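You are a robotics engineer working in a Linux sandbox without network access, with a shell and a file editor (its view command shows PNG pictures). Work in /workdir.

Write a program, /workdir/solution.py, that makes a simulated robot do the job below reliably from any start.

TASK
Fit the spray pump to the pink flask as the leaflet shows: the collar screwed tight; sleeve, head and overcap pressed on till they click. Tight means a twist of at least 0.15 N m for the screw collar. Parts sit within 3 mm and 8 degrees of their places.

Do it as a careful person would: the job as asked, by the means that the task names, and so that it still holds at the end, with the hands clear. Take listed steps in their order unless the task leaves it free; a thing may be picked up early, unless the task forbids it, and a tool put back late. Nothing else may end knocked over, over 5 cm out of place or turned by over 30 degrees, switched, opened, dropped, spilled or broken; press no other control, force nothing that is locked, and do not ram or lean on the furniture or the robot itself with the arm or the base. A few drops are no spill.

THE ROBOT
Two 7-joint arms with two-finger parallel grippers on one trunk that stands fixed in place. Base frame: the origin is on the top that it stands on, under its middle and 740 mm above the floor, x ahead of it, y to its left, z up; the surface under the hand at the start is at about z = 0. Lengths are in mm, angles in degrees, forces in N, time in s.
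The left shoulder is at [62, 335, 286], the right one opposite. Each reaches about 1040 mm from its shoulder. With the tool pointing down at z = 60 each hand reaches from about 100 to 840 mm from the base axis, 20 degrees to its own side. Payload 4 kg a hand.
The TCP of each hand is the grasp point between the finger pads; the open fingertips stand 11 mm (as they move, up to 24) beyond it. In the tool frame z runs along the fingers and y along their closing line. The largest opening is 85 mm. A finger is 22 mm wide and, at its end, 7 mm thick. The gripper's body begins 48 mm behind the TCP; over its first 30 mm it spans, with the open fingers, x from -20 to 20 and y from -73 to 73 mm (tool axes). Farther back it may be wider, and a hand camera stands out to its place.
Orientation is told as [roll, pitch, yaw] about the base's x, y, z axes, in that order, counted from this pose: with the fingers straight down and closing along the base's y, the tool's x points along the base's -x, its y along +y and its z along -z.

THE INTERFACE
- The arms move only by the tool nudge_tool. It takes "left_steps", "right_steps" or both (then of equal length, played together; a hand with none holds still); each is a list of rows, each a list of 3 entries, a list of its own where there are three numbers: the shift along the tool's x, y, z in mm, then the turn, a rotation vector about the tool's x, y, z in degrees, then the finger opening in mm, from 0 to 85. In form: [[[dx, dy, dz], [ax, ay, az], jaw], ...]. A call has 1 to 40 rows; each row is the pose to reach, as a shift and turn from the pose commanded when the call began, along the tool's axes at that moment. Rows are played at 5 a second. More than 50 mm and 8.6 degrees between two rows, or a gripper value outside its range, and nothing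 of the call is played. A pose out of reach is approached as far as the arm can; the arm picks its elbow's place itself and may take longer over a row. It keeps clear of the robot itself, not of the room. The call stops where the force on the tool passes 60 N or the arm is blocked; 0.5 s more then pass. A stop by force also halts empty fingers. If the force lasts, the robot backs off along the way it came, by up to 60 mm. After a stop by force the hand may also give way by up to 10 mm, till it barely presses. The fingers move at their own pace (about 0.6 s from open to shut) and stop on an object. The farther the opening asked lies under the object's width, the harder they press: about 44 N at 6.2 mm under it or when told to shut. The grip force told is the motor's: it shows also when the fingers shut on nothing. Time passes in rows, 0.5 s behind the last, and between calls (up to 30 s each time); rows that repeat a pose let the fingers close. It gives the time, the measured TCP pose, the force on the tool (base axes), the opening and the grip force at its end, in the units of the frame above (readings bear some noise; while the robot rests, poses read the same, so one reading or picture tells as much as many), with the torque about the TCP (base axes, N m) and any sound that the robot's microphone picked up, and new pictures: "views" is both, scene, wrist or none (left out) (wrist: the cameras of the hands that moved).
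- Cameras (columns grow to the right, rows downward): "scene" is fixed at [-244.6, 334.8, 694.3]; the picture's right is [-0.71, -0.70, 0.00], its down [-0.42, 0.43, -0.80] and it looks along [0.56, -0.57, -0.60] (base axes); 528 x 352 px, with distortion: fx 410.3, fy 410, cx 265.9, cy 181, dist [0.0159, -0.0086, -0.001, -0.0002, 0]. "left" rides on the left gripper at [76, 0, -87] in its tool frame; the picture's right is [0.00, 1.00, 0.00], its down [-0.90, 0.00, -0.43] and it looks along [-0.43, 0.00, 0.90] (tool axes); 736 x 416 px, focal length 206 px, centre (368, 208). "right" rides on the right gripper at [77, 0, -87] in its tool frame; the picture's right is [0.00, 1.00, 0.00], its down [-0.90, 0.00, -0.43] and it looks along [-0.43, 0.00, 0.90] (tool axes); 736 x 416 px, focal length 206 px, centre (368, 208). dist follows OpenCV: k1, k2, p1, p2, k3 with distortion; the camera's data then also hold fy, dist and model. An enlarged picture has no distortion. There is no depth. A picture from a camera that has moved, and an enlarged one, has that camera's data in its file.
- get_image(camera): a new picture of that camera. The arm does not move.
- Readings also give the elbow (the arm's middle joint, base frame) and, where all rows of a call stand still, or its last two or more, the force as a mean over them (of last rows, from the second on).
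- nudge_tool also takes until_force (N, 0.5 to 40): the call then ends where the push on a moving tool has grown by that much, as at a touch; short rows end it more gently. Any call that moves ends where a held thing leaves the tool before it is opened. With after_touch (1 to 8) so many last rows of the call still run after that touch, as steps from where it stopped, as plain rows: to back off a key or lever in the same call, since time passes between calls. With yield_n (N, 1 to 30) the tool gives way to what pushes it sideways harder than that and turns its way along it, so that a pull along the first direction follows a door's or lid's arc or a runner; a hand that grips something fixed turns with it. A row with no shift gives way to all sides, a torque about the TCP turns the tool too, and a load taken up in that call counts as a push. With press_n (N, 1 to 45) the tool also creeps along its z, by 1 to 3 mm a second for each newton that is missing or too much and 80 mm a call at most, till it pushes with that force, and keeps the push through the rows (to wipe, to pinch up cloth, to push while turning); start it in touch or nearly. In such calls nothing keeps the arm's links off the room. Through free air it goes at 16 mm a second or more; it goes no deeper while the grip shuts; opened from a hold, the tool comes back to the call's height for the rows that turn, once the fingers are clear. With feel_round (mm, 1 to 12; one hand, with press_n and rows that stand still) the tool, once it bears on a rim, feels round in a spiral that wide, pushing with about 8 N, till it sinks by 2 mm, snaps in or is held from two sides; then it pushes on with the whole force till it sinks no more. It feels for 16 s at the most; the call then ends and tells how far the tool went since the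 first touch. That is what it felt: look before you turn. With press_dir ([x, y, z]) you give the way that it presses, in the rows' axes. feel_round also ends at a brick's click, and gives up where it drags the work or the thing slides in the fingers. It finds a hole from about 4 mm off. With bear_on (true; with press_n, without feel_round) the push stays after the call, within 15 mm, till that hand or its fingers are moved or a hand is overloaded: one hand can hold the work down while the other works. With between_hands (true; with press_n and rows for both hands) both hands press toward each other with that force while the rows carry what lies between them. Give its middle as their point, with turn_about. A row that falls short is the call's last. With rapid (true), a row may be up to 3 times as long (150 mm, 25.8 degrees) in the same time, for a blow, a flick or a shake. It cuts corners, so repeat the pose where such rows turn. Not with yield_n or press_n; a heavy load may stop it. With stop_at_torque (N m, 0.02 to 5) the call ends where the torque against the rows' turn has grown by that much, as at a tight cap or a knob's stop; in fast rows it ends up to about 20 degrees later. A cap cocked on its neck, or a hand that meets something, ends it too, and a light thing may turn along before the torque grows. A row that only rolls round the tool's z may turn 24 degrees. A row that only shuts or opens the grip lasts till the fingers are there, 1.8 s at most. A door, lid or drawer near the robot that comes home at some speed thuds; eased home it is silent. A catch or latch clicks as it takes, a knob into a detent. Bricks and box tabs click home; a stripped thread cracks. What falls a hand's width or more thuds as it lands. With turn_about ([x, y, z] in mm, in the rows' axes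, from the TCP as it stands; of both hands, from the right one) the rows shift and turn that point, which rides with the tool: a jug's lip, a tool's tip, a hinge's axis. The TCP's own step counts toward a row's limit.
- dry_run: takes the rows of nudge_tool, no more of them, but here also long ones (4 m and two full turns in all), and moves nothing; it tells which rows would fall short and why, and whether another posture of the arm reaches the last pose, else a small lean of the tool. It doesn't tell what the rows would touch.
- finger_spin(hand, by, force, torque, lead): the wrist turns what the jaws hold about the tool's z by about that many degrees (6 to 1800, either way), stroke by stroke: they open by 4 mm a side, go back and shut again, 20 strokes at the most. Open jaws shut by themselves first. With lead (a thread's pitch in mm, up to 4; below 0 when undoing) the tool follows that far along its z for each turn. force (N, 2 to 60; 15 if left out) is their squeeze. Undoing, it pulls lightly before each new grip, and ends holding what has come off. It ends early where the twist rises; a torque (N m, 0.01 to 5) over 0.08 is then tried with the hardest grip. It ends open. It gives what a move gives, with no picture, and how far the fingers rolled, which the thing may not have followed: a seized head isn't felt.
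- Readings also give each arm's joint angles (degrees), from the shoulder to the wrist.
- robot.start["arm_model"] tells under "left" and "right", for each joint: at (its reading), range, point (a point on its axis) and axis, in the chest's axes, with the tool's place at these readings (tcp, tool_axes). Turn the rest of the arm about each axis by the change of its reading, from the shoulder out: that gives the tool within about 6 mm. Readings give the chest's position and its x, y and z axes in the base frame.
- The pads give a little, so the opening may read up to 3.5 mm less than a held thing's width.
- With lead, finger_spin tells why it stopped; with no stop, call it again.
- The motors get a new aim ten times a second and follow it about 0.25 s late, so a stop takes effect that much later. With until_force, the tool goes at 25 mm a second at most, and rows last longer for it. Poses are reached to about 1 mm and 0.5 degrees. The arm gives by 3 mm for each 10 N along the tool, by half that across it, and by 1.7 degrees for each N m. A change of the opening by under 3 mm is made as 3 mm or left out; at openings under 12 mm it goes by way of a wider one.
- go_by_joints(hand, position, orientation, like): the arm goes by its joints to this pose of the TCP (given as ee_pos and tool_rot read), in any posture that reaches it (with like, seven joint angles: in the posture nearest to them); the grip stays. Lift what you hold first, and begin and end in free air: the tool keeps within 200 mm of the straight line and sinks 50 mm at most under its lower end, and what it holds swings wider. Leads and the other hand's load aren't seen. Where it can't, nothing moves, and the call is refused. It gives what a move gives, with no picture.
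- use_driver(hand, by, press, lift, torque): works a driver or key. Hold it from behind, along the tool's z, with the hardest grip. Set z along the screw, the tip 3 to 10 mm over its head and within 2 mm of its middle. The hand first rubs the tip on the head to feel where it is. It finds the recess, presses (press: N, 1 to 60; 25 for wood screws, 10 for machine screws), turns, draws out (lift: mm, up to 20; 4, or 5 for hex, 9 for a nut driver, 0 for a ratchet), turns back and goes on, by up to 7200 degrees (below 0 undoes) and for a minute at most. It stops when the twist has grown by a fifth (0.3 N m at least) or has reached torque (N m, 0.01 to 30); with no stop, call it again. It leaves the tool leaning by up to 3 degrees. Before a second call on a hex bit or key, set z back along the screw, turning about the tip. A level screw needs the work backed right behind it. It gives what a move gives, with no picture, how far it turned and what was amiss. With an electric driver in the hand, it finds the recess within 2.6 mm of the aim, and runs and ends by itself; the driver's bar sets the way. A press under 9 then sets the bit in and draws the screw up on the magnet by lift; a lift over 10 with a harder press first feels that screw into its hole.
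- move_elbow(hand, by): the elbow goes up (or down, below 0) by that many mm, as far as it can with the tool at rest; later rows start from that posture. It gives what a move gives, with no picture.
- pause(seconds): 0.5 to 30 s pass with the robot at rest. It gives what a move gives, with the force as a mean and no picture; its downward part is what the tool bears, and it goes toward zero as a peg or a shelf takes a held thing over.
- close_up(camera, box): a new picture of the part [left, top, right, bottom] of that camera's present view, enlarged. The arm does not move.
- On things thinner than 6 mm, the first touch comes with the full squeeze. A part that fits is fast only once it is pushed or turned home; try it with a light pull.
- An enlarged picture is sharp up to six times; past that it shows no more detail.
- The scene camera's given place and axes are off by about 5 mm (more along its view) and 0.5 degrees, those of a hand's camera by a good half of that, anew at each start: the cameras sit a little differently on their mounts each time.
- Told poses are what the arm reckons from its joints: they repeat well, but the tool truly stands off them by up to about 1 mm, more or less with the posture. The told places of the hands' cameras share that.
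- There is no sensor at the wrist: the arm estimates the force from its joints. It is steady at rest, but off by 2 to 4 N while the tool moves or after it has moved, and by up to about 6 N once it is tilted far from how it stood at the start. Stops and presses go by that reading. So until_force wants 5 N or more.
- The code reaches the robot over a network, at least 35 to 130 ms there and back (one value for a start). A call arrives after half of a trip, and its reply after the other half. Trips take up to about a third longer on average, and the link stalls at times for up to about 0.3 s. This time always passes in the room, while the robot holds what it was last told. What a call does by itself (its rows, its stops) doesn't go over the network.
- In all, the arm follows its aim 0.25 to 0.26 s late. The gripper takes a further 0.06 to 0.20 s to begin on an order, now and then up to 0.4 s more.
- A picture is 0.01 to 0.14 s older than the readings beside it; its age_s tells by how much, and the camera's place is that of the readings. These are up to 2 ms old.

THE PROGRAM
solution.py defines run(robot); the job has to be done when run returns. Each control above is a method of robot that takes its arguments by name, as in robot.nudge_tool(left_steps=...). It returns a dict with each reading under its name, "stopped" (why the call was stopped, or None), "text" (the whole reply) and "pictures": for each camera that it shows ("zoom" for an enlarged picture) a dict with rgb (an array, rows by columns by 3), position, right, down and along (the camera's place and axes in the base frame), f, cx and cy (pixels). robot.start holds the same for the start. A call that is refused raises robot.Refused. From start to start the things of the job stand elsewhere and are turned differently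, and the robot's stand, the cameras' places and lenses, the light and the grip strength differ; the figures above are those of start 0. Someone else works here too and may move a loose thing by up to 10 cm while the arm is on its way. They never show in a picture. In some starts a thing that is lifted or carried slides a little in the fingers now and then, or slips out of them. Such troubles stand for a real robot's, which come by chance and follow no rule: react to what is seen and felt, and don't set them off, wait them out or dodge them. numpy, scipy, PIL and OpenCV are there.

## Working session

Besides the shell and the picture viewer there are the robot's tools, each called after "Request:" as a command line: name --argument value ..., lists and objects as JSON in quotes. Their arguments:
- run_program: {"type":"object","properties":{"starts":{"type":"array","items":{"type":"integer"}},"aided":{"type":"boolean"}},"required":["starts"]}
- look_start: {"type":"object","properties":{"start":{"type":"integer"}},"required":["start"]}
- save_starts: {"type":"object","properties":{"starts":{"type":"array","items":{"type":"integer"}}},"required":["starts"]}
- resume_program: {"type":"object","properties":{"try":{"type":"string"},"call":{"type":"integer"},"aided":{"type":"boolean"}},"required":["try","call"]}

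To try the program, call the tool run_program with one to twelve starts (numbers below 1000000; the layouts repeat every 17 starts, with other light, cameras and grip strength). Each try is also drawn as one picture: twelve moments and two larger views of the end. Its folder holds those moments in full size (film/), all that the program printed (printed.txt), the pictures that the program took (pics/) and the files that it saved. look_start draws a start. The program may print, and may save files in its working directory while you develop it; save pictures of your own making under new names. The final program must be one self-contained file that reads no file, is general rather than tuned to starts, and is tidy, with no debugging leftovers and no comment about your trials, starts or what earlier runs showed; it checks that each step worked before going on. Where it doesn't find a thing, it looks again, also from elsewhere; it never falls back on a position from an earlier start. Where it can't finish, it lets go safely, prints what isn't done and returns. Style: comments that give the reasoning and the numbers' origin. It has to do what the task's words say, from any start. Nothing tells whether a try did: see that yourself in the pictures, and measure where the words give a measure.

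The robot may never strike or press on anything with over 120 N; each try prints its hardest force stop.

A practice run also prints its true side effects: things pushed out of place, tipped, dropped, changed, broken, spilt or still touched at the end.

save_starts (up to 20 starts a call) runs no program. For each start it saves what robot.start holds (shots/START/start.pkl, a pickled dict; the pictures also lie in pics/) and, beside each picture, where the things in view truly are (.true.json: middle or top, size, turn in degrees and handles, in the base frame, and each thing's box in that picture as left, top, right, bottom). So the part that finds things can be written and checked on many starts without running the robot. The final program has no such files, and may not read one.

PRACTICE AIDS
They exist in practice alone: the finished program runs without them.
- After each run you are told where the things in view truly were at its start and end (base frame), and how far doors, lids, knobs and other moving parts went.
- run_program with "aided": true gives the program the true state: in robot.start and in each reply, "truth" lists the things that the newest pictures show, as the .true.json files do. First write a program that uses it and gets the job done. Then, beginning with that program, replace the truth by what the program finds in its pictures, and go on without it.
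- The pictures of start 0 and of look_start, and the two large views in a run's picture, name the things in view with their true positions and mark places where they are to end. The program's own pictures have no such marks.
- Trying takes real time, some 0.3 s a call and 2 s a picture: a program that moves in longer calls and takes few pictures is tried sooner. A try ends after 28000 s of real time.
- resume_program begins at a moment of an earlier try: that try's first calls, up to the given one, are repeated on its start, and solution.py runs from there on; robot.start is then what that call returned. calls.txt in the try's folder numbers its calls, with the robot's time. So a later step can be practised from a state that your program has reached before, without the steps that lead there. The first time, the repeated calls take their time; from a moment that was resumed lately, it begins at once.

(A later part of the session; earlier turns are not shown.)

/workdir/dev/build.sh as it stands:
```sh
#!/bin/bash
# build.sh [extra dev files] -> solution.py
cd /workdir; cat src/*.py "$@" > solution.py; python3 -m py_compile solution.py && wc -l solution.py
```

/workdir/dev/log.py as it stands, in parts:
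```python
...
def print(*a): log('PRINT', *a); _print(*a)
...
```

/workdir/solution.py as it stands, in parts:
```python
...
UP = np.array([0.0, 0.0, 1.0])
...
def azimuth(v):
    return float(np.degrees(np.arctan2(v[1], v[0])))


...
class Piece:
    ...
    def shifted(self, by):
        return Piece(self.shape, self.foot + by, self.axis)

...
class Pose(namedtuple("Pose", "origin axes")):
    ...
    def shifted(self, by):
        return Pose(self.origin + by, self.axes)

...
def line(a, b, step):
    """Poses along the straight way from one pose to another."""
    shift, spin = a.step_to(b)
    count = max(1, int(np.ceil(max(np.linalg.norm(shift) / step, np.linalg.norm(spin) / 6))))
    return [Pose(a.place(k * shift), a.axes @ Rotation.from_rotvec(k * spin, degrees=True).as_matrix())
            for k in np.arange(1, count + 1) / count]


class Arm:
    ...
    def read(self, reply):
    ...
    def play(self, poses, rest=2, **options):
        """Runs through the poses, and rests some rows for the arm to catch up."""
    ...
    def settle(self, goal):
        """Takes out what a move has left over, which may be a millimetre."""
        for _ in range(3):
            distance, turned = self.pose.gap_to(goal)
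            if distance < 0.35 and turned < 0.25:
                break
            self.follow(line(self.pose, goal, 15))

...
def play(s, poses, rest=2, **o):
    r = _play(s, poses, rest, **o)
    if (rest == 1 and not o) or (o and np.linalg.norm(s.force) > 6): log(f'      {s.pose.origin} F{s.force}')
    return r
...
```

```bash
cd /workdir; grep -n "lying" src/*.py | cut -c1-170; W=230 dev/L 035_start62 0 99999 'dry_run|recognise|colour|rehome|^ *[0-9]+ \[[0-9]+\] +\[|YAW' | grep -n -E "overcap|PRINT|slipped|fit_in|thud" | sed -n 1,100p | awk '$1+0>=0' | tail -75
```

```text
src/45_holds.py:11:def holds(part, lean, lying, free):
src/45_holds.py:15:    Once the part is held upright, or lying, it must stand out under the pads by free mm.
src/45_holds.py:19:    down = across * np.sign(s + 1e-9) if lying else -axis
src/60_handling.py:63:    def table_goals(self, arm, piece, lying):
src/60_handling.py:74:            if lying:
src/60_handling.py:81:    def grasps(self, part, piece, goals, lying, free):
src/60_handling.py:86:        families = [holds(part, lean, lying, free) for lean in range(-165, 181, 15)]
src/60_handling.py:87:        if lying and part.shape.squat:
src/60_handling.py:142:    def pick(self, part, piece, goals, lying, free):
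src/60_handling.py:144:        for grasp in self.grasps(part, piece, goals, lying, free):
src/60_handling.py:240:            for lying in (False, True) if part.shape.squat else (True,):
src/60_handling.py:241:                halfway = {arm: self.table_goals(arm, piece, lying) for arm in self.arms}
src/60_handling.py:242:                arm = self.pick(part, piece, halfway, lying, 1)
src/60_handling.py:255:            for lying in (False, True) if part.shape.squat else (True, False):
src/60_handling.py:257:                    return self.set_down(arm, part, self.table_goals(arm, piece, lying))
src/70_job.py:16:# has picked one up lying, and so has to stand level, that lifts the wrist over the holders.
146: 1242 [768] take overcap G(right held<[-0 -0 60.62] ax[0 0 -1.]> spin294 open47) -> None w36.8 ([381.8 -180.8 97.7] t0.2 y24) T[381, -181, 58] tilt0 z[37, 78] 
147: 1242 [768] INJECT overcap [-0 -0 11.49] <[-0.39 -0.29 60.1 ] ax[-0 0 -1.]>
149: 1256 [779] fit_in_hand -> [<[298.76 44.78 135.67] ax[0.03 0.07 1 ]> [0.41 0.46] [0.06 0.42 -0.19]] T[300, 49, 159] tilt2 z[138, 181] cpu4
150: 1256 [779] align right overcap [0 -0 1.] -> ([301 52.44 169.27] t4.1 y60) now([301 51.1 198.8] t0.6 y60) held<[-6.38 0.54 63.17] ax[0.07 -0 -1 ]> T[300, 49, 159] tilt2 z[138, 181] cpu4
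151: 1272 [789] fit_in_hand -> [<[299.46 48.11 157.05] ax[0.02 0.04 1 ]> [0.71 0.61] [0.32 -0.59 -0.9 ]] T[300, 49, 178] tilt2 z[156, 199] cpu4
152: 1272 [789] align right overcap [0 -0 1.] -> ([300.75 49.72 165.6 ] t1.9 y60) now([300.4 50.4 217.5] t0.4 y60) held<[-2.14 0.01 60.46] ax[0.03 0 -1 ]> T[300, 49, 178] tilt2 z[156, 199] cpu4
153: 1290 [800] fit_in_hand -> [<[299.39 48.09 161.02] ax[0.02 0.04 1 ]> [0.71 0.59] [0.3 -0.56 -0.83]] T[300, 49, 182] tilt2 z[160, 203] cpu4
154: 1290 [800] align right overcap [0 -0 1.] -> ([300.89 50.22 165.73] t1.9 y60) now([300.5 50.9 221.5] t0.4 y60) held<[-2.68 0.12 60.5 ] ax[0.03 0 -1 ]> T[300, 49, 182] tilt2 z[160, 203] cpu4
155: 1306 [810] fit_in_hand -> [<[300.46 49.22 149.73] ax[0 0 1.]> [0.71 0.62] [0.37 -0.69 -1.01]] T[300, 50, 171] tilt0 z[150, 191] cpu4
156: 1306 [810] align right overcap [0 -0 1.] -> ([300.75 49.94 165.56] t2.0 y60) now([300.5 50 210.3] t1.7 y60) held<[-2.49 0.25 60.53] ax[0.03 0 -1 ]> T[300, 50, 171] tilt0 z[150, 191] cpu4
158: 1320 [816] insert right overcap ([300.75 49.94 165.56] t2.0 y60) [0 -0 1.] -> False at[299.9 48.9 184.3] F[-1.5 0.8 3 ] T[301, 52, 145] tilt9 z[121, 169] 
159: 1334 [826] fit_in_hand -> [<[305.45 54 149.31] ax[-0.07 -0.13 0.99]> [0.74 0.65] [-0.55 0.21 -0.84]] T[304, 52, 170] tilt8 z[146, 194] cpu3
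160: 1334 [826] align right overcap [0 -0 1.] -> ([301.18 53.63 165.08] t6.7 y60) now([302.6 49.6 209.1] t1.6 y60) held<[3.56 0.05 59.91] ax[-0.12 0.01 -0.99]> T[304, 52, 170] tilt8 z[146, 194] cpu4
161: 1350 [836] fit_in_hand -> [<[304.92 53.58 154.7 ] ax[-0.07 -0.13 0.99]> [0.74 0.63] [-0.89 0.1 -1.04]] T[303, 51, 175] tilt8 z[151, 200] cpu3
162: 1350 [836] align right overcap [0 -0 1.] -> ([301.17 53.2 165.21] t6.7 y60) now([302.4 48.8 214.8] t1.6 y60) held<[3.72 -0.43 60.22] ax[-0.12 0.01 -0.99]> T[303, 51, 175] tilt8 z[151, 200] cpu4
163: 1365 [846] fit_in_hand -> [<[299.61 50.06 149.67] ax[-0 -0 1.]> [0.73 0.62] [-0.59 0.03 -0.95]] T[299, 50, 171] tilt0 z[150, 191] cpu4
164: 1365 [846] align right overcap [0 -0 1.] -> ([301.12 53.41 165.37] t6.8 y60) now([300.7 53.1 210 ] t6.5 y60) held<[3.67 0.06 60.31] ax[-0.12 0.01 -0.99]> T[299, 50, 171] tilt0 z[150, 191] cpu4
165: 1383 [856] slipped right -> True 
166: 1383 [856] insert right overcap ([301.12 53.41 165.37] t6.8 y60) [0 -0 1.] -> False at[301 53.9 180.2] F[-5.6 4.5 15.7] T[300, 54, 141] tilt8 z[118, 165] 
167: 1386 [857] PRINT Trying again, as the overcap does not go on.
170: 1405 [868] set_down right overcap [36] -> None T[456, -309, 21] tilt0 z[0, 41] 
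172: 1414 [876] examine overcap [451.09 -310.69 22.04] -> <[456.69 -309.43 0 ] ax[-0 -0 1.]> T[456, -309, 21] tilt0 z[0, 41] 
173: 1417 [879] sharpen right overcap <[456.69 -309.43 0 ] ax[-0 -0 1.]> -> <[456.54 -309.47 -0 ] ax[-0 -0 1.]> T[456, -309, 21] tilt0 z[0, 41] 
174: 1434 [889] take overcap G(right held<[0 0 49.14] ax[0 0 -1.]> spin270 open47) -> None w36.8 ([456.4 -309.9 87.5] t0.1 y0) T[456, -310, 58] tilt0 z[37, 78] 
175: 1434 [889] INJECT overcap [-0 0 0.] <[-0.26 -0.25 49.9 ] ax[-0 -0 -1.]>
177: 1449 [900] fit_in_hand -> [<[301.78 50.36 149.88] ax[-0 -0 1.]> [0.70 0.63] [-0.75 0.33 -1 ]] T[302, 51, 171] tilt0 z[150, 191] cpu3
178: 1449 [900] align right overcap [-0 -0 1.] -> ([299.82 51.01 154.93] t0.2 y60) now([301.9 50.8 199.8] t0.2 y60) held<[-0.44 0.3 49.92] ax[-0 -0 -1.]> T[302, 51, 171] tilt0 z[150, 191] cpu4
179: 1463 [906] insert right overcap ([299.82 51.01 154.93] t0.2 y60) [-0 -0 1.] -> False at[299.3 52.9 169.7] F[-2.1 3.3 10.7] T[299, 53, 141] tilt3 z[119, 163] 
180: 1477 [916] fit_in_hand -> [<[301.5 47.48 144.14] ax[-0.02 -0.04 1 ]> [0.72 0.62] [-0.54 0.25 -0.98]] T[301, 47, 165] tilt3 z[143, 187] cpu3
181: 1477 [916] align right overcap [-0 -0 1.] -> ([300.42 51.63 154.96] t3.5 y60) now([300.8 46.8 194.1] t0.9 y60) held<[1.73 0.18 49.93] ax[-0.06 0 -1 ]> T[301, 47, 165] tilt3 z[143, 187] cpu4
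182: 1494 [927] fit_in_hand -> [<[300.39 50.4 150.45] ax[-0.01 0 1 ]> [0.72 0.62] [-0.48 0.26 -0.95]] T[300, 51, 171] tilt0 z[151, 192] cpu4
183: 1494 [927] align right overcap [-0 -0 1.] -> ([300.5 51.65 154.8 ] t3.5 y60) now([300.6 51.7 200.2] t3.4 y60) held<[1.72 0.13 49.74] ax[-0.06 0 -1 ]> T[300, 51, 171] tilt0 z[151, 192] cpu4
185: 1509 [933] insert right overcap ([300.5 51.65 154.8 ] t3.5 y60) [-0 -0 1.] -> False at[299.2 52.5 171 ] F[-0.4 0.3 1.8] T[299, 53, 142] tilt4 z[120, 165] 
186: 1522 [943] fit_in_hand -> [<[301.33 52.24 149.9 ] ax[-0.03 -0.06 1 ]> [0.71 0.63] [-0.3 0.28 -0.89]] T[300, 51, 171] tilt4 z[149, 193] cpu4
187: 1522 [943] align right overcap [-0 -0 1.] -> ([301.26 52.86 154.74] t7.3 y60) now([300.9 51.9 199.6] t3.6 y60) held<[3.63 0.02 49.57] ax[-0.13 0 -0.99]> T[300, 51, 171] tilt4 z[149, 193] cpu4
188: 1541 [953] fit_in_hand -> [<[300.07 50.3 149.96] ax[-0 -0 1.]> [0.73 0.60] [-0.53 0.39 -1.03]] T[300, 51, 171] tilt0 z[150, 192] cpu4
189: 1541 [953] align right overcap [-0 -0 1.] -> ([301.2 52.78 154.49] t7.3 y60) now([301.2 52.4 199.5] t7.1 y59) held<[3.76 -0.26 49.45] ax[-0.13 0.01 -0.99]> T[300, 51, 171] tilt0 z[150, 192] cpu4
191: 1553 [958] insert right overcap ([301.2 52.78 154.49] t7.3 y60) [-0 -0 1.] -> False at[300 55 183.2] F[-1 0 2.] T[299, 54, 155] tilt1 z[134, 175] 
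192: 1569 [968] fit_in_hand -> [<[300.06 50.6 149.24] ax[-0 -0.01 1 ]> [0.72 0.60] [-0.19 0.28 -1.02]] T[300, 51, 170] tilt0 z[150, 191] cpu3
193: 1569 [968] align right overcap [-0 -0 1.] -> ([301.31 52.63 154.73] t7.5 y60) now([301 52.5 199 ] t7.1 y60) held<[4.05 -0.02 49.64] ax[-0.13 0 -0.99]> T[300, 51, 170] tilt0 z[150, 191] cpu4
195: 1581 [973] insert right overcap ([301.31 52.63 154.73] t7.5 y60) [-0 -0 1.] -> False at[299.9 56 182.2] F[-0.9 -0.3 1.7] T[299, 55, 153] tilt1 z[133, 174] 
196: 1593 [983] fit_in_hand -> [<[300.51 50.49 149.72] ax[0 -0 1.]> [0.71 0.59] [-0.22 0.19 -0.82]] T[300, 51, 171] tilt0 z[150, 191] cpu3
197: 1593 [983] align right overcap [-0 -0 1.] -> ([301.29 52.58 154.55] t7.7 y59) now([301.7 52.5 199.1] t7.5 y59) held<[4.13 -0 49.26] ax[-0.13 0 -0.99]> T[300, 51, 171] tilt0 z[150, 191] cpu4
199: 1605 [988] insert right overcap ([301.29 52.58 154.55] t7.7 y59) [-0 -0 1.] -> False at[300.7 56.1 181.3] F[-0.8 0 2.3] T[299, 55, 153] tilt1 z[132, 174] 
200: 1607 [989] PRINT Trying again, as the overcap does not go on.
202: 1626 [1000] set_down right overcap [36] -> None T[451, -311, 21] tilt0 z[0, 41] 
204: 1635 [1008] examine overcap [451.06 -311.82 20.3 ] -> <[451.59 -311.38 0 ] ax[-0 0 1.]> T[451, -311, 21] tilt0 z[0, 41] 
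205: 1638 [1011] sharpen right overcap <[451.59 -311.38 0 ] ax[-0 0 1.]> -> <[451.45 -311.53 -0 ] ax[-0 0 1.]> T[451, -311, 21] tilt0 z[0, 41] 
206: 1652 [1019] take overcap G(right held<[0 0 49.14] ax[0 0 -1.]> spin270 open47) -> None w36.8 ([451.3 -311.4 86.5] t0.2 y-0) T[451, -311, 58] tilt0 z[37, 78] 
207: 1652 [1019] INJECT overcap [-0 -0 0.] <[-0.23 -0.09 49.3 ] ax[0 -0 -1.]>
209: 1667 [1030] fit_in_hand -> [<[300.63 50.02 152.59] ax[-0 -0.01 1 ]> [0.72 0.62] [0.28 0.02 -0.96]] T[300, 50, 173] tilt0 z[153, 194] cpu4
210: 1667 [1030] align right overcap [0 -0 1.] -> ([300.61 50.79 151.85] t0.1 y60) now([300.3 50.4 199.4] t0.4 y60) held<[-0.49 0.48 46.81] ax[0 -0 -1.]> T[300, 50, 173] tilt0 z[153, 194] cpu4
211: 1682 [1036] insert right overcap ([300.61 50.79 151.85] t0.1 y60) [0 -0 1.] -> False at[300 51.5 167.8] F[-2.6 2 7.7] T[300, 52, 142] tilt7 z[119, 166] 
212: 1695 [1046] fit_in_hand -> [<[302.87 51.01 147.22] ax[-0.04 -0.09 1 ]> [0.72 0.62] [-0.91 0.26 -0.77]] T[302, 50, 168] tilt6 z[145, 191] cpu4
213: 1695 [1046] align right overcap [0 -0 1.] -> ([300.35 52.52 151.31] t6.3 y59) now([301.8 49 193.3] t0.8 y59) held<[2.76 -0.5 46.05] ax[-0.11 0.02 -0.99]> T[302, 50, 168] tilt6 z[145, 191] cpu4
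214: 1711 [1056] fit_in_hand -> [<[303.18 50.93 153.63] ax[-0.04 -0.09 1 ]> [0.70 0.61] [-0.57 0.19 -0.77]] T[302, 50, 174] tilt6 z[151, 197] cpu4
215: 1711 [1056] align right overcap [0 -0 1.] -> ([300.48 52.82 151.48] t6.3 y59) now([301.9 49.3 199.9] t0.8 y60) held<[2.54 -0.21 46.25] ax[-0.11 0.02 -0.99]> T[302, 50, 174] tilt6 z[151, 197] cpu4
216: 1730 [1067] fit_in_hand -> [<[299.4 50.84 150.11] ax[-0 -0.01 1 ]> [0.72 0.61] [-0.58 0.36 -1.2 ]] T[299, 51, 171] tilt0 z[150, 192] cpu4
217: 1730 [1067] align right overcap [0 -0 1.] -> ([300.55 52.49 151.27] t6.3 y60) now([300 52.5 196.6] t5.9 y60) held<[2.97 -0.41 46.43] ax[-0.11 0.02 -0.99]> T[299, 51, 171] tilt0 z[150, 192] cpu4
218: 1744 [1073] insert right overcap ([300.55 52.49 151.27] t6.3 y60) [0 -0 1.] -> False at[300.1 53.4 167.5] F[-2.7 3.1 9.2] T[300, 52, 142] tilt5 z[120, 165] 
219: 1758 [1083] fit_in_hand -> [<[302.2 50.47 146.55] ax[-0.05 -0.07 1 ]> [0.72 0.62] [-0.79 0.26 -0.72]] T[301, 49, 167] tilt5 z[145, 190] cpu3
220: 1758 [1083] align right overcap [0 -0 1.] -> ([301.15 53.71 150.89] t11.3 y60) now([301.5 50.5 192.3] t6.5 y60) held<[5.34 -0.57 45.44] ax[-0.19 0.02 -0.98]> T[301, 49, 167] tilt5 z[145, 190] cpu4
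221: 1772 [1093] fit_in_hand -> [<[299.37 50.22 149.95] ax[-0 0 1.]> [0.72 0.58] [-0.78 0.32 -1.06]] T[299, 51, 171] tilt0 z[150, 192] cpu4
222: 1772 [1093] align right overcap [0 -0 1.] -> ([301.14 53.66 151.09] t11.3 y60) now([300.8 53.5 196.1] t11.4 y60) held<[5.56 -0.47 45.95] ax[-0.19 0.02 -0.98]> T[299, 51, 171] tilt0 z[150, 192] cpu5
224: 1785 [1098] insert right overcap ([301.14 53.66 151.09] t11.3 y60) [0 -0 1.] -> False at[300.2 55.7 179.1] F[-0.2 0.1 3.8] T[299, 53, 154] tilt1 z[133, 175] 
225: 1796 [1108] fit_in_hand -> [<[300.49 50.88 150.52] ax[-0.01 -0.01 1 ]> [0.72 0.57] [-0.68 0.34 -0.7 ]] T[300, 51, 171] tilt0 z[151, 192] cpu4
226: 1796 [1108] align right overcap [0 -0 1.] -> ([301.5 54.08 151.15] t11.6 y60) now([301.9 54.2 196.4] t11.2 y60) held<[5.32 -0.51 45.71] ax[-0.2 0.02 -0.98]> T[300, 51, 171] tilt0 z[151, 192] cpu5
228: 1808 [1112] insert right overcap ([301.5 54.08 151.15] t11.6 y60) [0 -0 1.] -> False at[299.9 56 179.2] F[0.1 0.2 2.5] T[298, 53, 154] tilt1 z[133, 175] 
229: 1810 [1113] PRINT Trying again, as the overcap does not go on.
231: 1825 [1121] set_down right overcap [36] -> None T[452, -310, 21] tilt0 z[0, 41] 
233: 1834 [1129] examine overcap [450.69 -310.05 18.41] -> <[452.01 -310.29 0 ] ax[-0 0 1.]> T[452, -310, 21] tilt0 z[0, 41] 
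234: 1837 [1132] sharpen right overcap <[452.01 -310.29 0 ] ax[-0 0 1.]> -> <[451.99 -309.99 -0 ] ax[-0 0 1.]> T[452, -310, 21] tilt0 z[0, 41] 
235: 1857 [1144] take overcap G(right held<[0 0 49.14] ax[0 0 -1.]> spin270 open47) -> None w36.8 ([451.8 -309.7 86.1] t0.4 y0) T[452, -309, 58] tilt0 z[38, 79] 
236: 1857 [1144] INJECT overcap [-0 -0 0.] <[0.56 0.43 48.6 ] ax[-0 -0.01 -1 ]>
238: 1872 [1155] fit_in_hand -> [<[301.54 50.41 149.18] ax[-0 -0.01 1 ]> [0.71 0.62] [-0.38 0 -0.84]] T[301, 51, 170] tilt1 z[149, 191] cpu4
```

```bash
cd /workdir; W=200 dev/L 035_start62 1449 1610 'dry_run|recognise|colour|rehome|YAW|fit_in|align'; W=200 dev/L 035_start62 1857 2200 'dry_run|recognise|colour|rehome|YAW|fit_in' | cut -c1-170 | tail -50; sed -n 900,907p runs/035_start62/calls.txt | cut -c1-400
```

```text
 1461 [905] [299.2 53.2 181.9] F[-1.4 0.8 7.2]
 1463 [906] [299.3 52.9 169.7] F[-2.1 3.3 10.7]
 1463 [906] insert right overcap ([299.82 51.01 154.93] t0.2 y60) [-0 -0 1.] -> False at[299.3 52.9 169.7] F[-2.1 3.3 10.7] T[299, 53, 141] tilt3 z[119, 163] 
 1507 [932] [299.6 54.5 182.3] F[-1.9 1.4 8.7]
 1509 [933] ! nudge_tool stopped in row 7 (right hand): the force on the tool changed by as much as was asked; the commanded pose now lies on the row's line, as far along as the tool got
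 1509 [933] insert right overcap ([300.5 51.65 154.8 ] t3.5 y60) [-0 -0 1.] -> False at[299.2 52.5 171 ] F[-0.4 0.3 1.8] T[299, 53, 142] tilt4 z[120, 165] 
 1553 [958] ! nudge_tool stopped in row 9 (right hand): the force on the tool changed by as much as was asked; the commanded pose now lies on the row's line, as far along as the tool got
 1553 [958] insert right overcap ([301.2 52.78 154.49] t7.3 y60) [-0 -0 1.] -> False at[300 55 183.2] F[-1 0 2.] T[299, 54, 155] tilt1 z[134, 175] 
 1581 [973] ! nudge_tool stopped in row 9 (right hand): the force on the tool changed by as much as was asked; the commanded pose now lies on the row's line, as far along as the tool got
 1581 [973] insert right overcap ([301.31 52.63 154.73] t7.5 y60) [-0 -0 1.] -> False at[299.9 56 182.2] F[-0.9 -0.3 1.7] T[299, 55, 153] tilt1 z[133, 174] 
 1605 [988] ! nudge_tool stopped in row 9 (right hand): the force on the tool changed by as much as was asked; the commanded pose now lies on the row's line, as far along as the tool got
 1605 [988] insert right overcap ([301.29 52.58 154.55] t7.7 y59) [-0 -0 1.] -> False at[300.7 56.1 181.3] F[-0.8 0 2.3] T[299, 55, 153] tilt1 z[132, 174] 
 1607 [989] PRINT Trying again, as the overcap does not go on.
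 1906 [1172] insert right overcap ([300.39 50.99 154.12] t0.9 y60) [0 -0 1.] -> False at[299.4 53.5 182.3] F[-0.4 -0.2 1.2] T[299, 53, 154] tilt1 z[134, 175] 
 1918 [1182] align right overcap [0 -0 1.] -> ([300.28 50.37 154.02] t1.0 y60) now([300.5 50.5 199.5] t0.9 y60) held<[0.5 -0.03 48.9 ] ax[-0.02 -0 -1 ]> T[300, 51, 171] t
 1927 [1184] ! nudge_tool stopped in row 9 (right hand): the force on the tool changed by as much as was asked; the commanded pose now lies on the row's line, as far alon
 1927 [1184] insert right overcap ([300.28 50.37 154.02] t1.0 y60) [0 -0 1.] -> False at[299.6 52.7 183.2] F[-0.4 -0.6 1.9] T[299, 53, 155] tilt1 z[134, 176] 
 1940 [1194] align right overcap [0 -0 1.] -> ([300.48 50.88 154.01] t1.1 y60) now([300.6 50.3 198.8] t0.6 y60) held<[0.09 -0.08 48.97] ax[-0.02 -0 -1 ]> T[300, 50, 171] 
 1952 [1199] [300.1 53.8 180.9] F[-1.6 1 7.4]
 1954 [1200] ! nudge_tool stopped in row 8 (right hand): the force on the tool changed by as much as was asked; the commanded pose now lies on the row's line, as far alon
 1954 [1200] insert right overcap ([300.48 50.88 154.01] t1.1 y60) [0 -0 1.] -> False at[299.4 52.8 169.4] F[0.4 0.2 0.9] T[299, 54, 142] tilt8 z[119, 166] 
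 1967 [1210] align right overcap [0 -0 1.] -> ([300.82 52.81 153.32] t9.1 y60) now([300.3 50 199.2] t1.3 y60) held<[5.09 -0.52 47.95] ax[-0.16 0.01 -0.99]> T[300, 51, 172
 1986 [1221] align right overcap [0 -0 1.] -> ([300.65 52.99 153.15] t8.6 y60) now([300.1 50.2 203 ] t0.7 y60) held<[4.72 0 47.71] ax[-0.15 0.01 -0.99]> T[300, 51, 176] t
 2001 [1231] align right overcap [0 -0 1.] -> ([300.87 52.86 153.1 ] t8.7 y60) now([300.7 52.9 198.6] t8.6 y60) held<[4.59 -0.21 47.9 ] ax[-0.15 0.01 -0.99]> T[299, 51, 1
 2010 [1233] ! nudge_tool stopped in row 8 (right hand): the force on the tool changed by as much as was asked; the commanded pose now lies on the row's line, as far alon
 2010 [1233] insert right overcap ([300.87 52.86 153.1 ] t8.7 y60) [0 -0 1.] -> False at[300.6 54.9 182.7] F[-1.8 0.2 3.5] T[299, 53, 155] tilt0 z[135, 176] 
 2012 [1234] PRINT Trying again, as the overcap does not go on.
 2018 [1237] carry right [36] 45 -> ([453.32 -309.5 48.05] t8.7 y10) 
 2027 [1243] ! nudge_tool stopped in row 4 (right hand): the force on the tool changed by as much as was asked; the commanded pose now lies on the row's line, as far alon
 2031 [1245] set_down right overcap [36] -> None T[451, -310, 21] tilt0 z[0, 41] 
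 2034 [1247] withdraw -> None 
 2040 [1253] examine overcap [450.42 -310.7 20.43] -> <[451.24 -309.98 0 ] ax[-0 0 1.]> T[451, -310, 21] tilt0 z[0, 41] 
 2043 [1256] sharpen right overcap <[451.24 -309.98 0 ] ax[-0 0 1.]> -> <[451.22 -310.12 -0 ] ax[-0 0 1.]> T[451, -310, 21] tilt0 z[0, 41] 
 2062 [1268] take overcap G(right held<[0 0 49.14] ax[0 0 -1.]> spin270 open47) -> None w36.8 ([450.9 -310.4 86.2] t0.3 y-0) T[450, -310, 58] tilt0 z[37, 78] 
 2062 [1268] INJECT overcap [-0 -0 0.] <[-0.18 -0.24 49 ] ax[-0 0.01 -1 ]>
 2067 [1270] carry right [36] 44.70 -> ([300.52 50.32 155 ] t0.3 y60) 
 2078 [1279] align right overcap [-0 -0 1.] -> ([300.16 51.09 154.47] t0.2 y60) now([298.9 49.2 201.6] t0.4 y60) held<[-0.67 0.04 49.09] ax[-0 0 -1.]> T[299, 49, 173] til
 2090 [1283] ! nudge_tool stopped in row 9 (right hand): the force on the tool changed by as much as was asked; the commanded pose now lies on the row's line, as far alon
 2090 [1283] insert right overcap ([300.16 51.09 154.47] t0.2 y60) [-0 -0 1.] -> False at[299.4 53.1 170.8] F[-0.5 0.6 2.8] T[299, 53, 142] tilt3 z[121, 164] 
 2103 [1293] align right overcap [-0 -0 1.] -> ([300.24 52.08 153.82] t3.1 y60) now([299.8 51.2 198.7] t0.3 y60) held<[1.14 0.11 48.81] ax[-0.05 0.01 -1 ]> T[300, 51, 171
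 2119 [1303] align right overcap [-0 -0 1.] -> ([300.34 52.09 154.22] t3.1 y60) now([300.4 51.9 198.5] t3.1 y60) held<[1.15 0.06 49.38] ax[-0.05 0.01 -1 ]> T[300, 51, 170
 2133 [1309] [299.8 53.7 171 ] F[-3.3 0.9 7.4]
 2137 [1313] slipped right -> False 
 2140 [1314] [301.1 53.3 163 ] F[-4.9 6.7 22.4]
 2141 [1315] [301.6 46.3 143.9] F[-2 2.6 5.8]
 2141 [1315] insert right overcap ([300.34 52.09 154.22] t3.1 y60) [-0 -0 1.] -> True at[301.6 46.3 143.9] F[-2 2.6 5.8] T[301, 46, 127] tilt2 z[106, 148] 
 2151 [1323] inspect overcap -> <[300.54 50.6 104.86] ax[-0 0 1.]> T[300, 51, 125] tilt0 z[105, 146] 
 2154 [1326] sharpen right overcap <[300.54 50.6 104.86] ax[-0 0 1.]> -> <[300.55 50.6 104.86] ax[-0 0 1.]> T[300, 51, 125] tilt0 z[105, 146] 
 2165 [1334] reach_down overcap <[300.54 50.6 104.86] ax[-0 0 1.]> 10 44.06 -> right T[300, 51, 125] tilt0 z[105, 146] 
 2166 [1335] [301.1 50.6 170.7] F[0.2 -0.7 1.5]
 2167 [1336] [301.1 51 169.9] F[0.2 -1.2 4.8]
 2168 [1337] [301 51.1 169.7] F[0.4 -1.3 9.9]
 2169 [1338] [301.2 51.6 169.6] F[0.4 -1.9 12.9]
 2170 [1339] [301.6 51.7 169.5] F[-0.7 -2.4 16.6]
 2171 [1340] [301.7 51.9 169.3] F[-1 -2.5 21.5]
 2172 [1341] ! nudge_tool heard: snap
 2172 [1341] [301.3 51.4 168.2] F[-1.1 -3 23.8]
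 2173 [1342] [301.2 51.1 168.5] F[0.5 -0.4 10.9]
 2176 [1343] press overcap <[300.54 50.6 104.86] ax[-0 0 1.]> -> None T[300, 51, 124] tilt0 z[104, 145] 
 2182 [1349] inspect overcap -> <[300.8 50.67 103.71] ax[-0.01 0 1 ]> T[300, 51, 124] tilt0 z[104, 145] 
 2182 [1349] install overcap -> None T[300, 51, 124] tilt0 z[104, 145] cpu139
 2190 [1353] withdraw -> None 
 2190 [1353] END cpu 266.588881073
900 1449.1 s close_up
901 1453.7 s nudge_tool
902 1454.9 s nudge_tool
903 1456.1 s nudge_tool
904 1458.5 s nudge_tool
905 1460.9 s nudge_tool
906 1463.2 s nudge_tool
907 1465.8 s nudge_tool
```

```bash
cd /workdir; ls runs/035_start62/film; W=400 dev/L 035_start62 0 130 | grep -E "survey" -A1 | head -3; grep -c . runs/035_start62/calls.txt; ls runs/035_start62/k | tail -30 | tr '\n' ' '
```

```text
00_0s.png
01_66s.png
02_127s.png
03_199s.png
04_311s.png
05_486s.png
06_800s.png
07_989s.png
08_1223s.png
09_1507s.png
10_1857s.png
11_2190s.png
 127 [83] survey [4] -> None flask[300.97 49.64 269.97] walls[299.36 44.09 272.97] leaflet[557.09 39.35 262.06] pump holder[195.34 268.51 249.24] closure holder[250.92 -194.93 65.36]
1353
0876_seen_overcap.pkl 0900_fit_in_hand.pkl 0916_fit_in_hand.pkl 0927_fit_in_hand.pkl 0943_fit_in_hand.pkl 0953_fit_in_hand.pkl 0968_fit_in_hand.pkl 0983_fit_in_hand.pkl 1008_seen_overcap.pkl 1030_fit_in_hand.pkl 1046_fit_in_hand.pkl 1056_fit_in_hand.pkl 1067_fit_in_hand.pkl 1083_fit_in_hand.pkl 1093_fit_in_hand.pkl 1108_fit_in_hand.pkl 1129_seen_overcap.pkl 1155_fit_in_hand.pkl 1170_fit_in_hand.pkl 1182_fit_in_hand.pkl 1194_fit_in_hand.pkl 1210_fit_in_hand.pkl 1221_fit_in_hand.pkl 1231_fit_in_hand.pkl 1253_seen_overcap.pkl 1279_fit_in_hand.pkl 1293_fit_in_hand.pkl 1303_fit_in_hand.pkl 1323_seen_overcap.pkl 1349_seen_overcap.pkl 
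```

View /workdir/runs/035_start62/film.png

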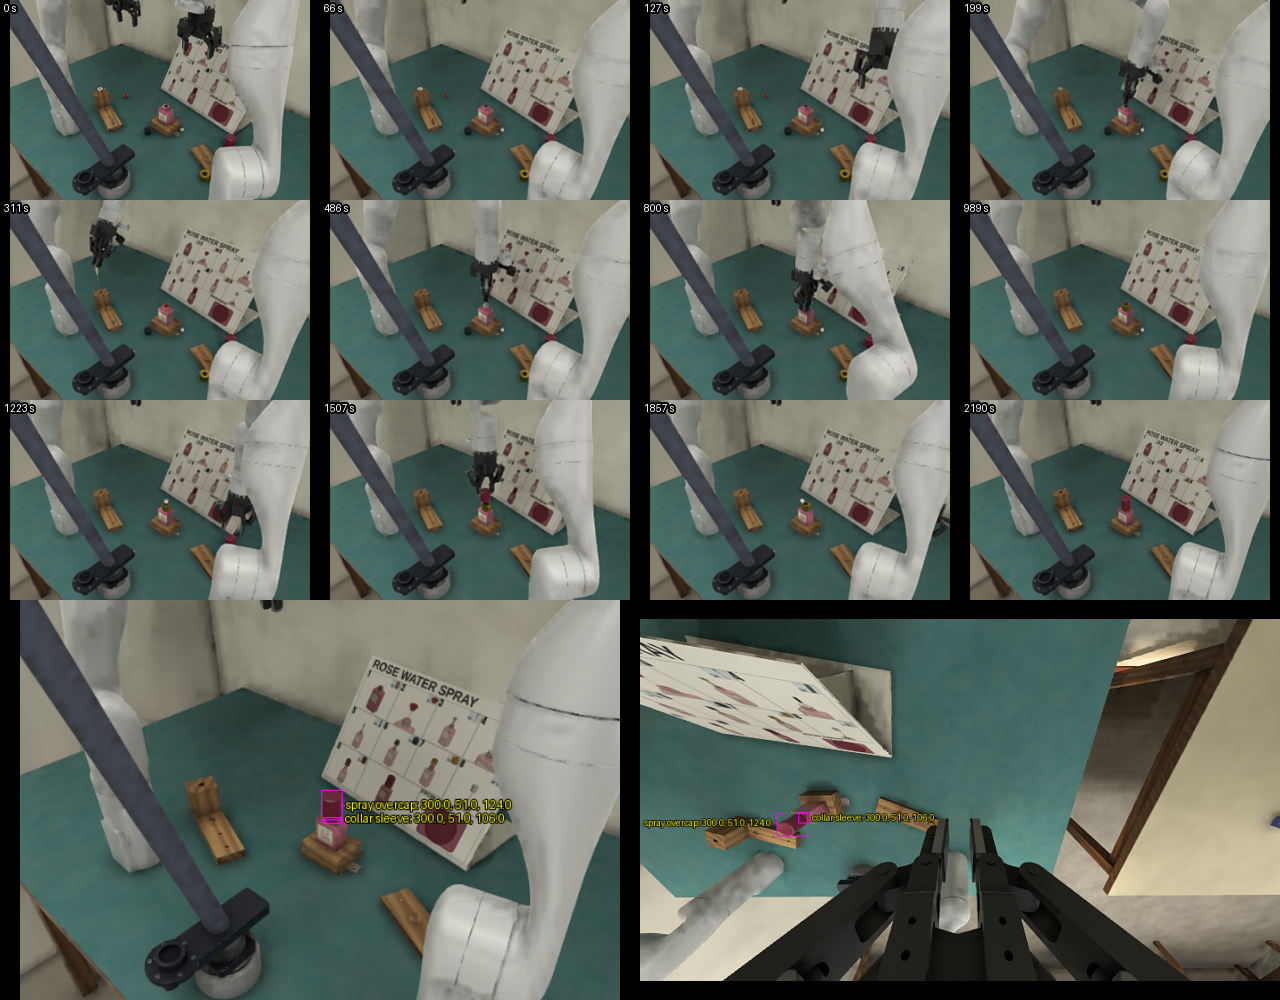

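```bash
cd /workdir; python -c "
import cv2
a=cv2.imread('runs/035_start62/film/09_1507s.png'); print(a.shape); cv2.imwrite('pics/m.png',cv2.resize(a,None,fx=1.6,fy=1.6,interpolation=cv2.INTER_CUBIC))"; for r in runs/035_start* runs/029_start* runs/028_start*; do echo -n "$r: "; grep -E "\] insert .* -> False" $r/log.txt | awk '{printf "%s ", $5=="body"?$5:$5}' ; echo; done
```

```text
(400, 640, 3)
runs/035_start43: 
runs/035_start57: 
runs/035_start60: 
runs/035_start61: 
runs/035_start62: overcap overcap overcap overcap overcap overcap overcap overcap overcap overcap overcap overcap overcap overcap overcap overcap overcap 
runs/035_start63: 
runs/035_start64: 
runs/035_start65: 
runs/035_start66: 
runs/035_start67: 
runs/035_start68: 
runs/035_start70: 
runs/029_start36: 
runs/029_start37: 
runs/029_start42: 
runs/029_start44: 
runs/029_start45: 
runs/029_start46: 
runs/029_start47: 
runs/029_start51: 
runs/029_start52: 
runs/029_start56: 
runs/029_start57: 
runs/029_start58: 
runs/028_start34: pump pump pump 
runs/028_start35: 
runs/028_start36: pump pump pump pump 
runs/028_start37: pump pump pump pump 
runs/028_start38: 
runs/028_start39: 
runs/028_start40: 
runs/028_start41: 
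runs/028_start43: 
runs/028_start48: 
runs/028_start49: 
runs/028_start50: 
```

View /workdir/pics/m.png

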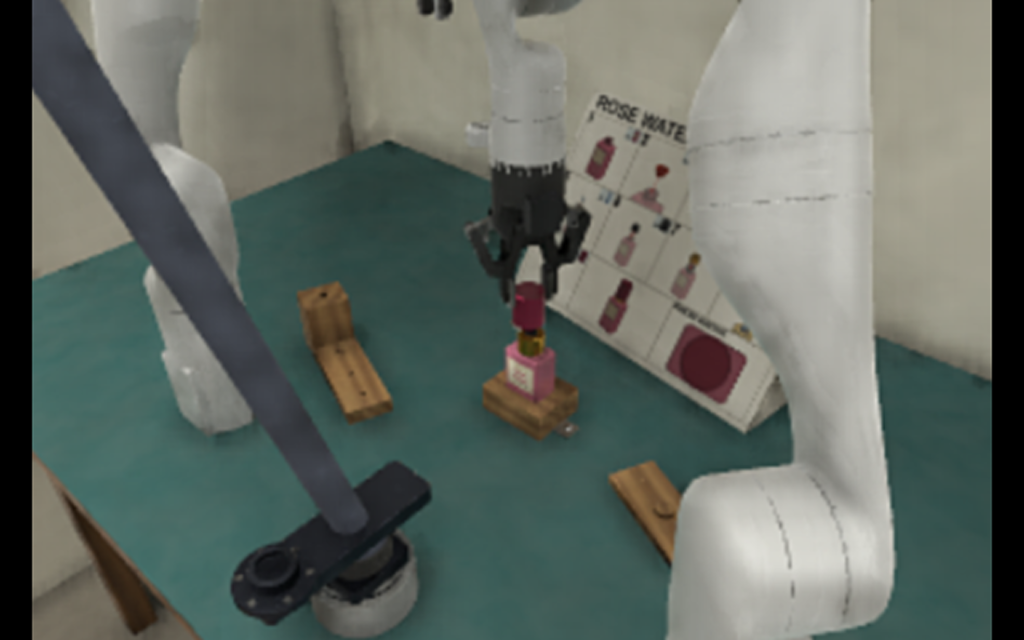

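```bash
cd /workdir; grep -E "\] insert (right|left) overcap" runs/029_start45/log.txt runs/027_start11/log.txt 2>/dev/null | cut -c1-200
cat > dev/x62.py <<'EOF'

def run(robot):
    np.set_printoptions(precision=2, suppress=True, linewidth=200)
    a = Arm.__new__(Arm); a.robot, a.side, a.clicked = robot, 'right', False; a.shoulder = np.array([60., -330, 286])
    a.read(robot.start); a.jaw = 33.2; a.held = None
    f = open('log.txt', 'w')
    def show(t): print(t, a.pose.origin, f't{a.pose.tilt:.2f} y{azimuth(a.pose.axes[:,0]):.1f}', 'F', a.force, 'J', a.joints, 'E', a.elbow, file=f, flush=True)
    show('start'); print(robot.start['text'], file=f)
    top = a.pose
    for k in range(1, 10):
        r = a.play(line(top.shifted(-(k - 1) * 2.8 * UP), top.shifted(-k * 2.8 * UP), 1.4), rest=1); show(f'down {k}')
    for k in range(3):
        a.read(robot.pause(seconds=1)); show('pause')
    a.play(line(a.pose, top, 5)); show('up')
    a.settle(top); show('settled')
    for k in range(2):
        a.play(line(top.shifted(-k * 11.2 * UP), top.shifted(-(k + 1) * 11.2 * UP), 1.4), rest=1, until_force=8); show('feel')
    a.play(line(a.pose, top, 5)); show('up')
EOF
dev/build.sh dev/x62.py; tail -3 solution.py
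```

```text
runs/029_start45/log.txt: 1017 [651] insert right overcap ([300.14  50.7  154.65] t0.2 y60) [-0. -0.  1.] -> True at[300.1  50.6 154.7] F[0.  0.1 1.1]  
runs/027_start11/log.txt: 1534 [940] insert right overcap ([300.26  50.14 154.48] t0.4 y60) -> True at[300.2  49.9 154.2] F[-1.1 -0.2  1.8]   T[300.0, 50.0, 126.0] tilt0 z[105.0, 146.0] 
2299 solution.py
    for k in range(2):
        a.play(line(top.shifted(-k * 11.2 * UP), top.shifted(-(k + 1) * 11.2 * UP), 1.4), rest=1, until_force=8); show('feel')
    a.play(line(a.pose, top, 5)); show('up')
```

Request:
resume_program --try "035_start62" --call 903 --aided true

```text
start 62: the program ran to its end; ended at 1483 s after 17 calls; force stops 0; side effects: sp cover is still touched; picture: runs/036_start62/film.png
truly, at the start (base frame, mm): neck seal middle [337.0, 322.0, 5.0], turned 33.0 degrees; pump body middle [218.0, 333.0, 54.0], turned -111.0 degrees; pump spring middle [387.0, 58.0, 9.0], turned 91.0 degrees; pump piston middle [169.0, 204.0, 30.0], turned -111.0 degrees; screw collar middle [233.0, 81.0, 13.0], turned 3.0 degrees; collar sleeve middle [203.0, -192.0, 11.0], turned -81.0 degrees; spray head middle [327.0, -9.0, 6.0], turned -90.0 degrees; spray overcap middle [381.0, -181.0, 21.0], turned 74.0 degrees; square spray flask middle [300.0, 50.0, 58.0], turned -90.0 degrees; leaflet middle [559.0, 26.0, 133.0], turned -98.0 degrees; pump holder middle [194.0, 269.0, 41.0], turned -111.0 degrees; closure holder middle [250.0, -194.0, 9.0], turned -115.0 degrees
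truly, at the end (base frame, mm): neck seal middle [300.0, 50.0, 105.0], turned 30.0 degrees; pump spring middle [300.0, 50.0, 95.0], turned 46.0 degrees; screw collar middle [299.0, 50.0, 107.0], turned -152.0 degrees; collar sleeve middle [299.0, 50.0, 106.0], turned -99.0 degrees; spray head middle [293.0, 63.0, 129.0], turned -126.0 degrees; spray overcap middle [301.0, 51.0, 170.0], turned 113.0 degrees; square spray flask middle [299.0, 50.0, 58.0], turned -90.0 degrees; leaflet middle [559.0, 26.0, 133.0], turned -98.0 degrees; pump holder middle [194.0, 269.0, 41.0], turned -111.0 degrees; closure holder middle [250.0, -194.0, 9.0], turned -115.0 degrees
```

```bash
cd /workdir; W=150 dev/L 035_start62 1000 2200 'dry_run|recognise|colour|rehome|fit_in' | grep -E "YAW (spray head|pump)|inspect|insert|install|press|reach_down|nozzle |snap|slipped" | head -70
```

```text
 1011 [610] YAW spray head -85.0 [328, -9, 6] 88
 1012 [611] YAW spray head -85.0 [328, -9, 43] 88
 1014 [613] YAW spray head 11.0 [449, 411, 50] 89
 1019 [614] YAW spray head 11.0 [451, 410, 18] 89
 1022 [616] YAW spray head 11.0 [450, 411, 19] 89
 1023 [617] YAW spray head 11.0 [450, 410, 18] 89
 1024 [618] YAW spray head 11.0 [450, 410, 7] 89
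 1028 [620] YAW spray head 9.0 [450, 410, 6] 90
 1068 [644] YAW spray head 10.0 [450, 411, 7] 90
 1069 [645] YAW spray head 10.0 [451, 411, 44] 90
 1097 [659] YAW pump piston -129.0 [301, 50, 119] 2
 1097 [659] YAW spray head -162.0 [300, 50, 141] 1
 1100 [660] YAW pump piston -129.0 [300, 50, 119] 2
 1101 [661] YAW spray head -162.0 [300, 50, 140] 2
 1102 [662] YAW spray head -162.0 [300, 50, 140] 1
 1104 [664] slipped left -> False 
 1104 [665] YAW pump piston -129.0 [300, 50, 119] 3
 1104 [665] YAW spray head -163.0 [300, 51, 140] 1
 1105 [666] YAW pump piston -129.0 [300, 50, 119] 4
 1105 [666] YAW spray head -162.0 [299, 51, 139] 1
 1106 [667] YAW pump piston -129.0 [300, 50, 118] 4
 1106 [667] YAW spray head -162.0 [299, 50, 137] 1
 1107 [668] YAW pump piston -129.0 [300, 50, 117] 3
 1107 [668] YAW spray head -162.0 [300, 51, 136] 1
 1108 [669] YAW pump piston -129.0 [300, 50, 116] 4
 1108 [669] YAW spray head -163.0 [299, 50, 135] 1
 1109 [670] YAW pump piston -129.0 [300, 50, 115] 5
 1109 [670] YAW spray head -162.0 [299, 50, 133] 1
 1110 [671] YAW pump piston -129.0 [300, 50, 115] 3
 1110 [671] YAW spray head -162.0 [300, 50, 133] 0
 1112 [672] YAW pump piston -128.0 [300, 50, 115] 3
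 1112 [672] YAW spray head -161.0 [300, 51, 133] 0
 1112 [673] YAW pump piston -128.0 [301, 50, 115] 3
 1112 [673] YAW spray head -161.0 [301, 51, 133] 0
 1114 [673] insert left head ([309.87 67.05 134.72] t89.8 y125) [0 -0 1.] -> True at[310.7 67.3 134.1] F[-1.3 4.9 6.2] T[301, 51, 133] tilt0 z[126, 14
 1114 [674] YAW pump piston -128.0 [301, 50, 117] 4
 1114 [674] YAW spray head -161.0 [301, 51, 134] 1
 1127 [681] inspect head -> <[301.49 50.18 127.14] ax[-0.01 0.01 1 ]> T[301, 51, 134] tilt1 z[127, 141] yaw-161.0 
 1139 [691] reach_down head <[301.49 50.18 127.14] ax[-0.01 0.01 1 ]> 0 17.12 -> left T[301, 51, 134] tilt1 z[127, 141] yaw-161.0 
 1139 [692] YAW spray head -161.0 [300, 51, 134] 1
 1140 [693] YAW pump piston -128.0 [301, 50, 117] 3
 1140 [693] YAW spray head -161.0 [301, 51, 134] 0
 1142 [695] YAW pump piston -128.0 [301, 50, 116] 3
 1142 [695] YAW spray head -161.0 [302, 50, 134] 1
 1143 [696] YAW pump piston -128.0 [301, 50, 116] 2
 1143 [696] YAW spray head -161.0 [301, 50, 133] 0
 1144 [697] YAW pump piston -128.0 [301, 50, 115] 1
 1144 [697] YAW spray head -161.0 [301, 50, 133] 2
 1145 [698] YAW pump piston -128.0 [300, 51, 113] 5
 1145 [698] YAW spray head -161.0 [300, 52, 127] 2
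 1146 [698] ! nudge_tool heard: snap
 1146 [699] YAW pump piston -129.0 [300, 51, 115] 6
 1146 [699] YAW spray head -161.0 [300, 52, 128] 2
 1147 [700] YAW pump piston -129.0 [300, 49, 118] 0
 1147 [700] YAW spray head -161.0 [301, 49, 132] 5
 1150 [700] press head <[301.49 50.18 127.14] ax[-0.01 0.01 1 ]> -> None T[301, 49, 132] tilt5 z[124, 139] yaw-161.0 
 1156 [706] inspect head -> <[301.1 48.61 124.45] ax[0.04 -0.06 1 ]> T[301, 49, 132] tilt5 z[124, 139] yaw-161.0 
 1169 [718] nozzle <[301.1 48.61 124.45] ax[0.04 -0.06 1 ]> 179.97 -> 110.62 T[301, 49, 132] tilt5 z[124, 139] yaw-161.0 
 1187 [731] reach_down head <[301.1 48.61 124.45] ax[0.04 -0.06 1 ]> 23.00 4 -> left T[301, 49, 132] tilt5 z[124, 139] yaw-161.0 
 1187 [732] YAW pump piston -129.0 [301, 50, 118] 1
 1187 [732] YAW spray head -161.0 [301, 49, 131] 6
 1188 [733] YAW pump piston -59.0 [300, 49, 118] 1
 1188 [733] YAW spray head -92.0 [301, 49, 131] 5
 1192 [734] YAW pump piston -60.0 [300, 49, 118] 0
 1192 [734] YAW spray head -92.0 [300, 49, 132] 4
 1201 [741] inspect head -> <[300.41 48.03 124.63] ax[0.07 0.02 1 ]> T[300, 49, 132] tilt4 z[124, 139] yaw-92.0 
 1205 [744] nozzle <[300.41 48.03 124.63] ax[0.07 0.02 1 ]> 179.97 -> 177.64 T[300, 49, 132] tilt4 z[124, 139] yaw-92.0 
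 1205 [744] install head -> None T[300, 49, 132] tilt4 z[124, 139] yaw-92.0 cpu38
 1242 [770] YAW pump piston -76.0 [295, 59, 120] 36
 1242 [770] YAW spray head -113.0 [290, 66, 131] 45
```

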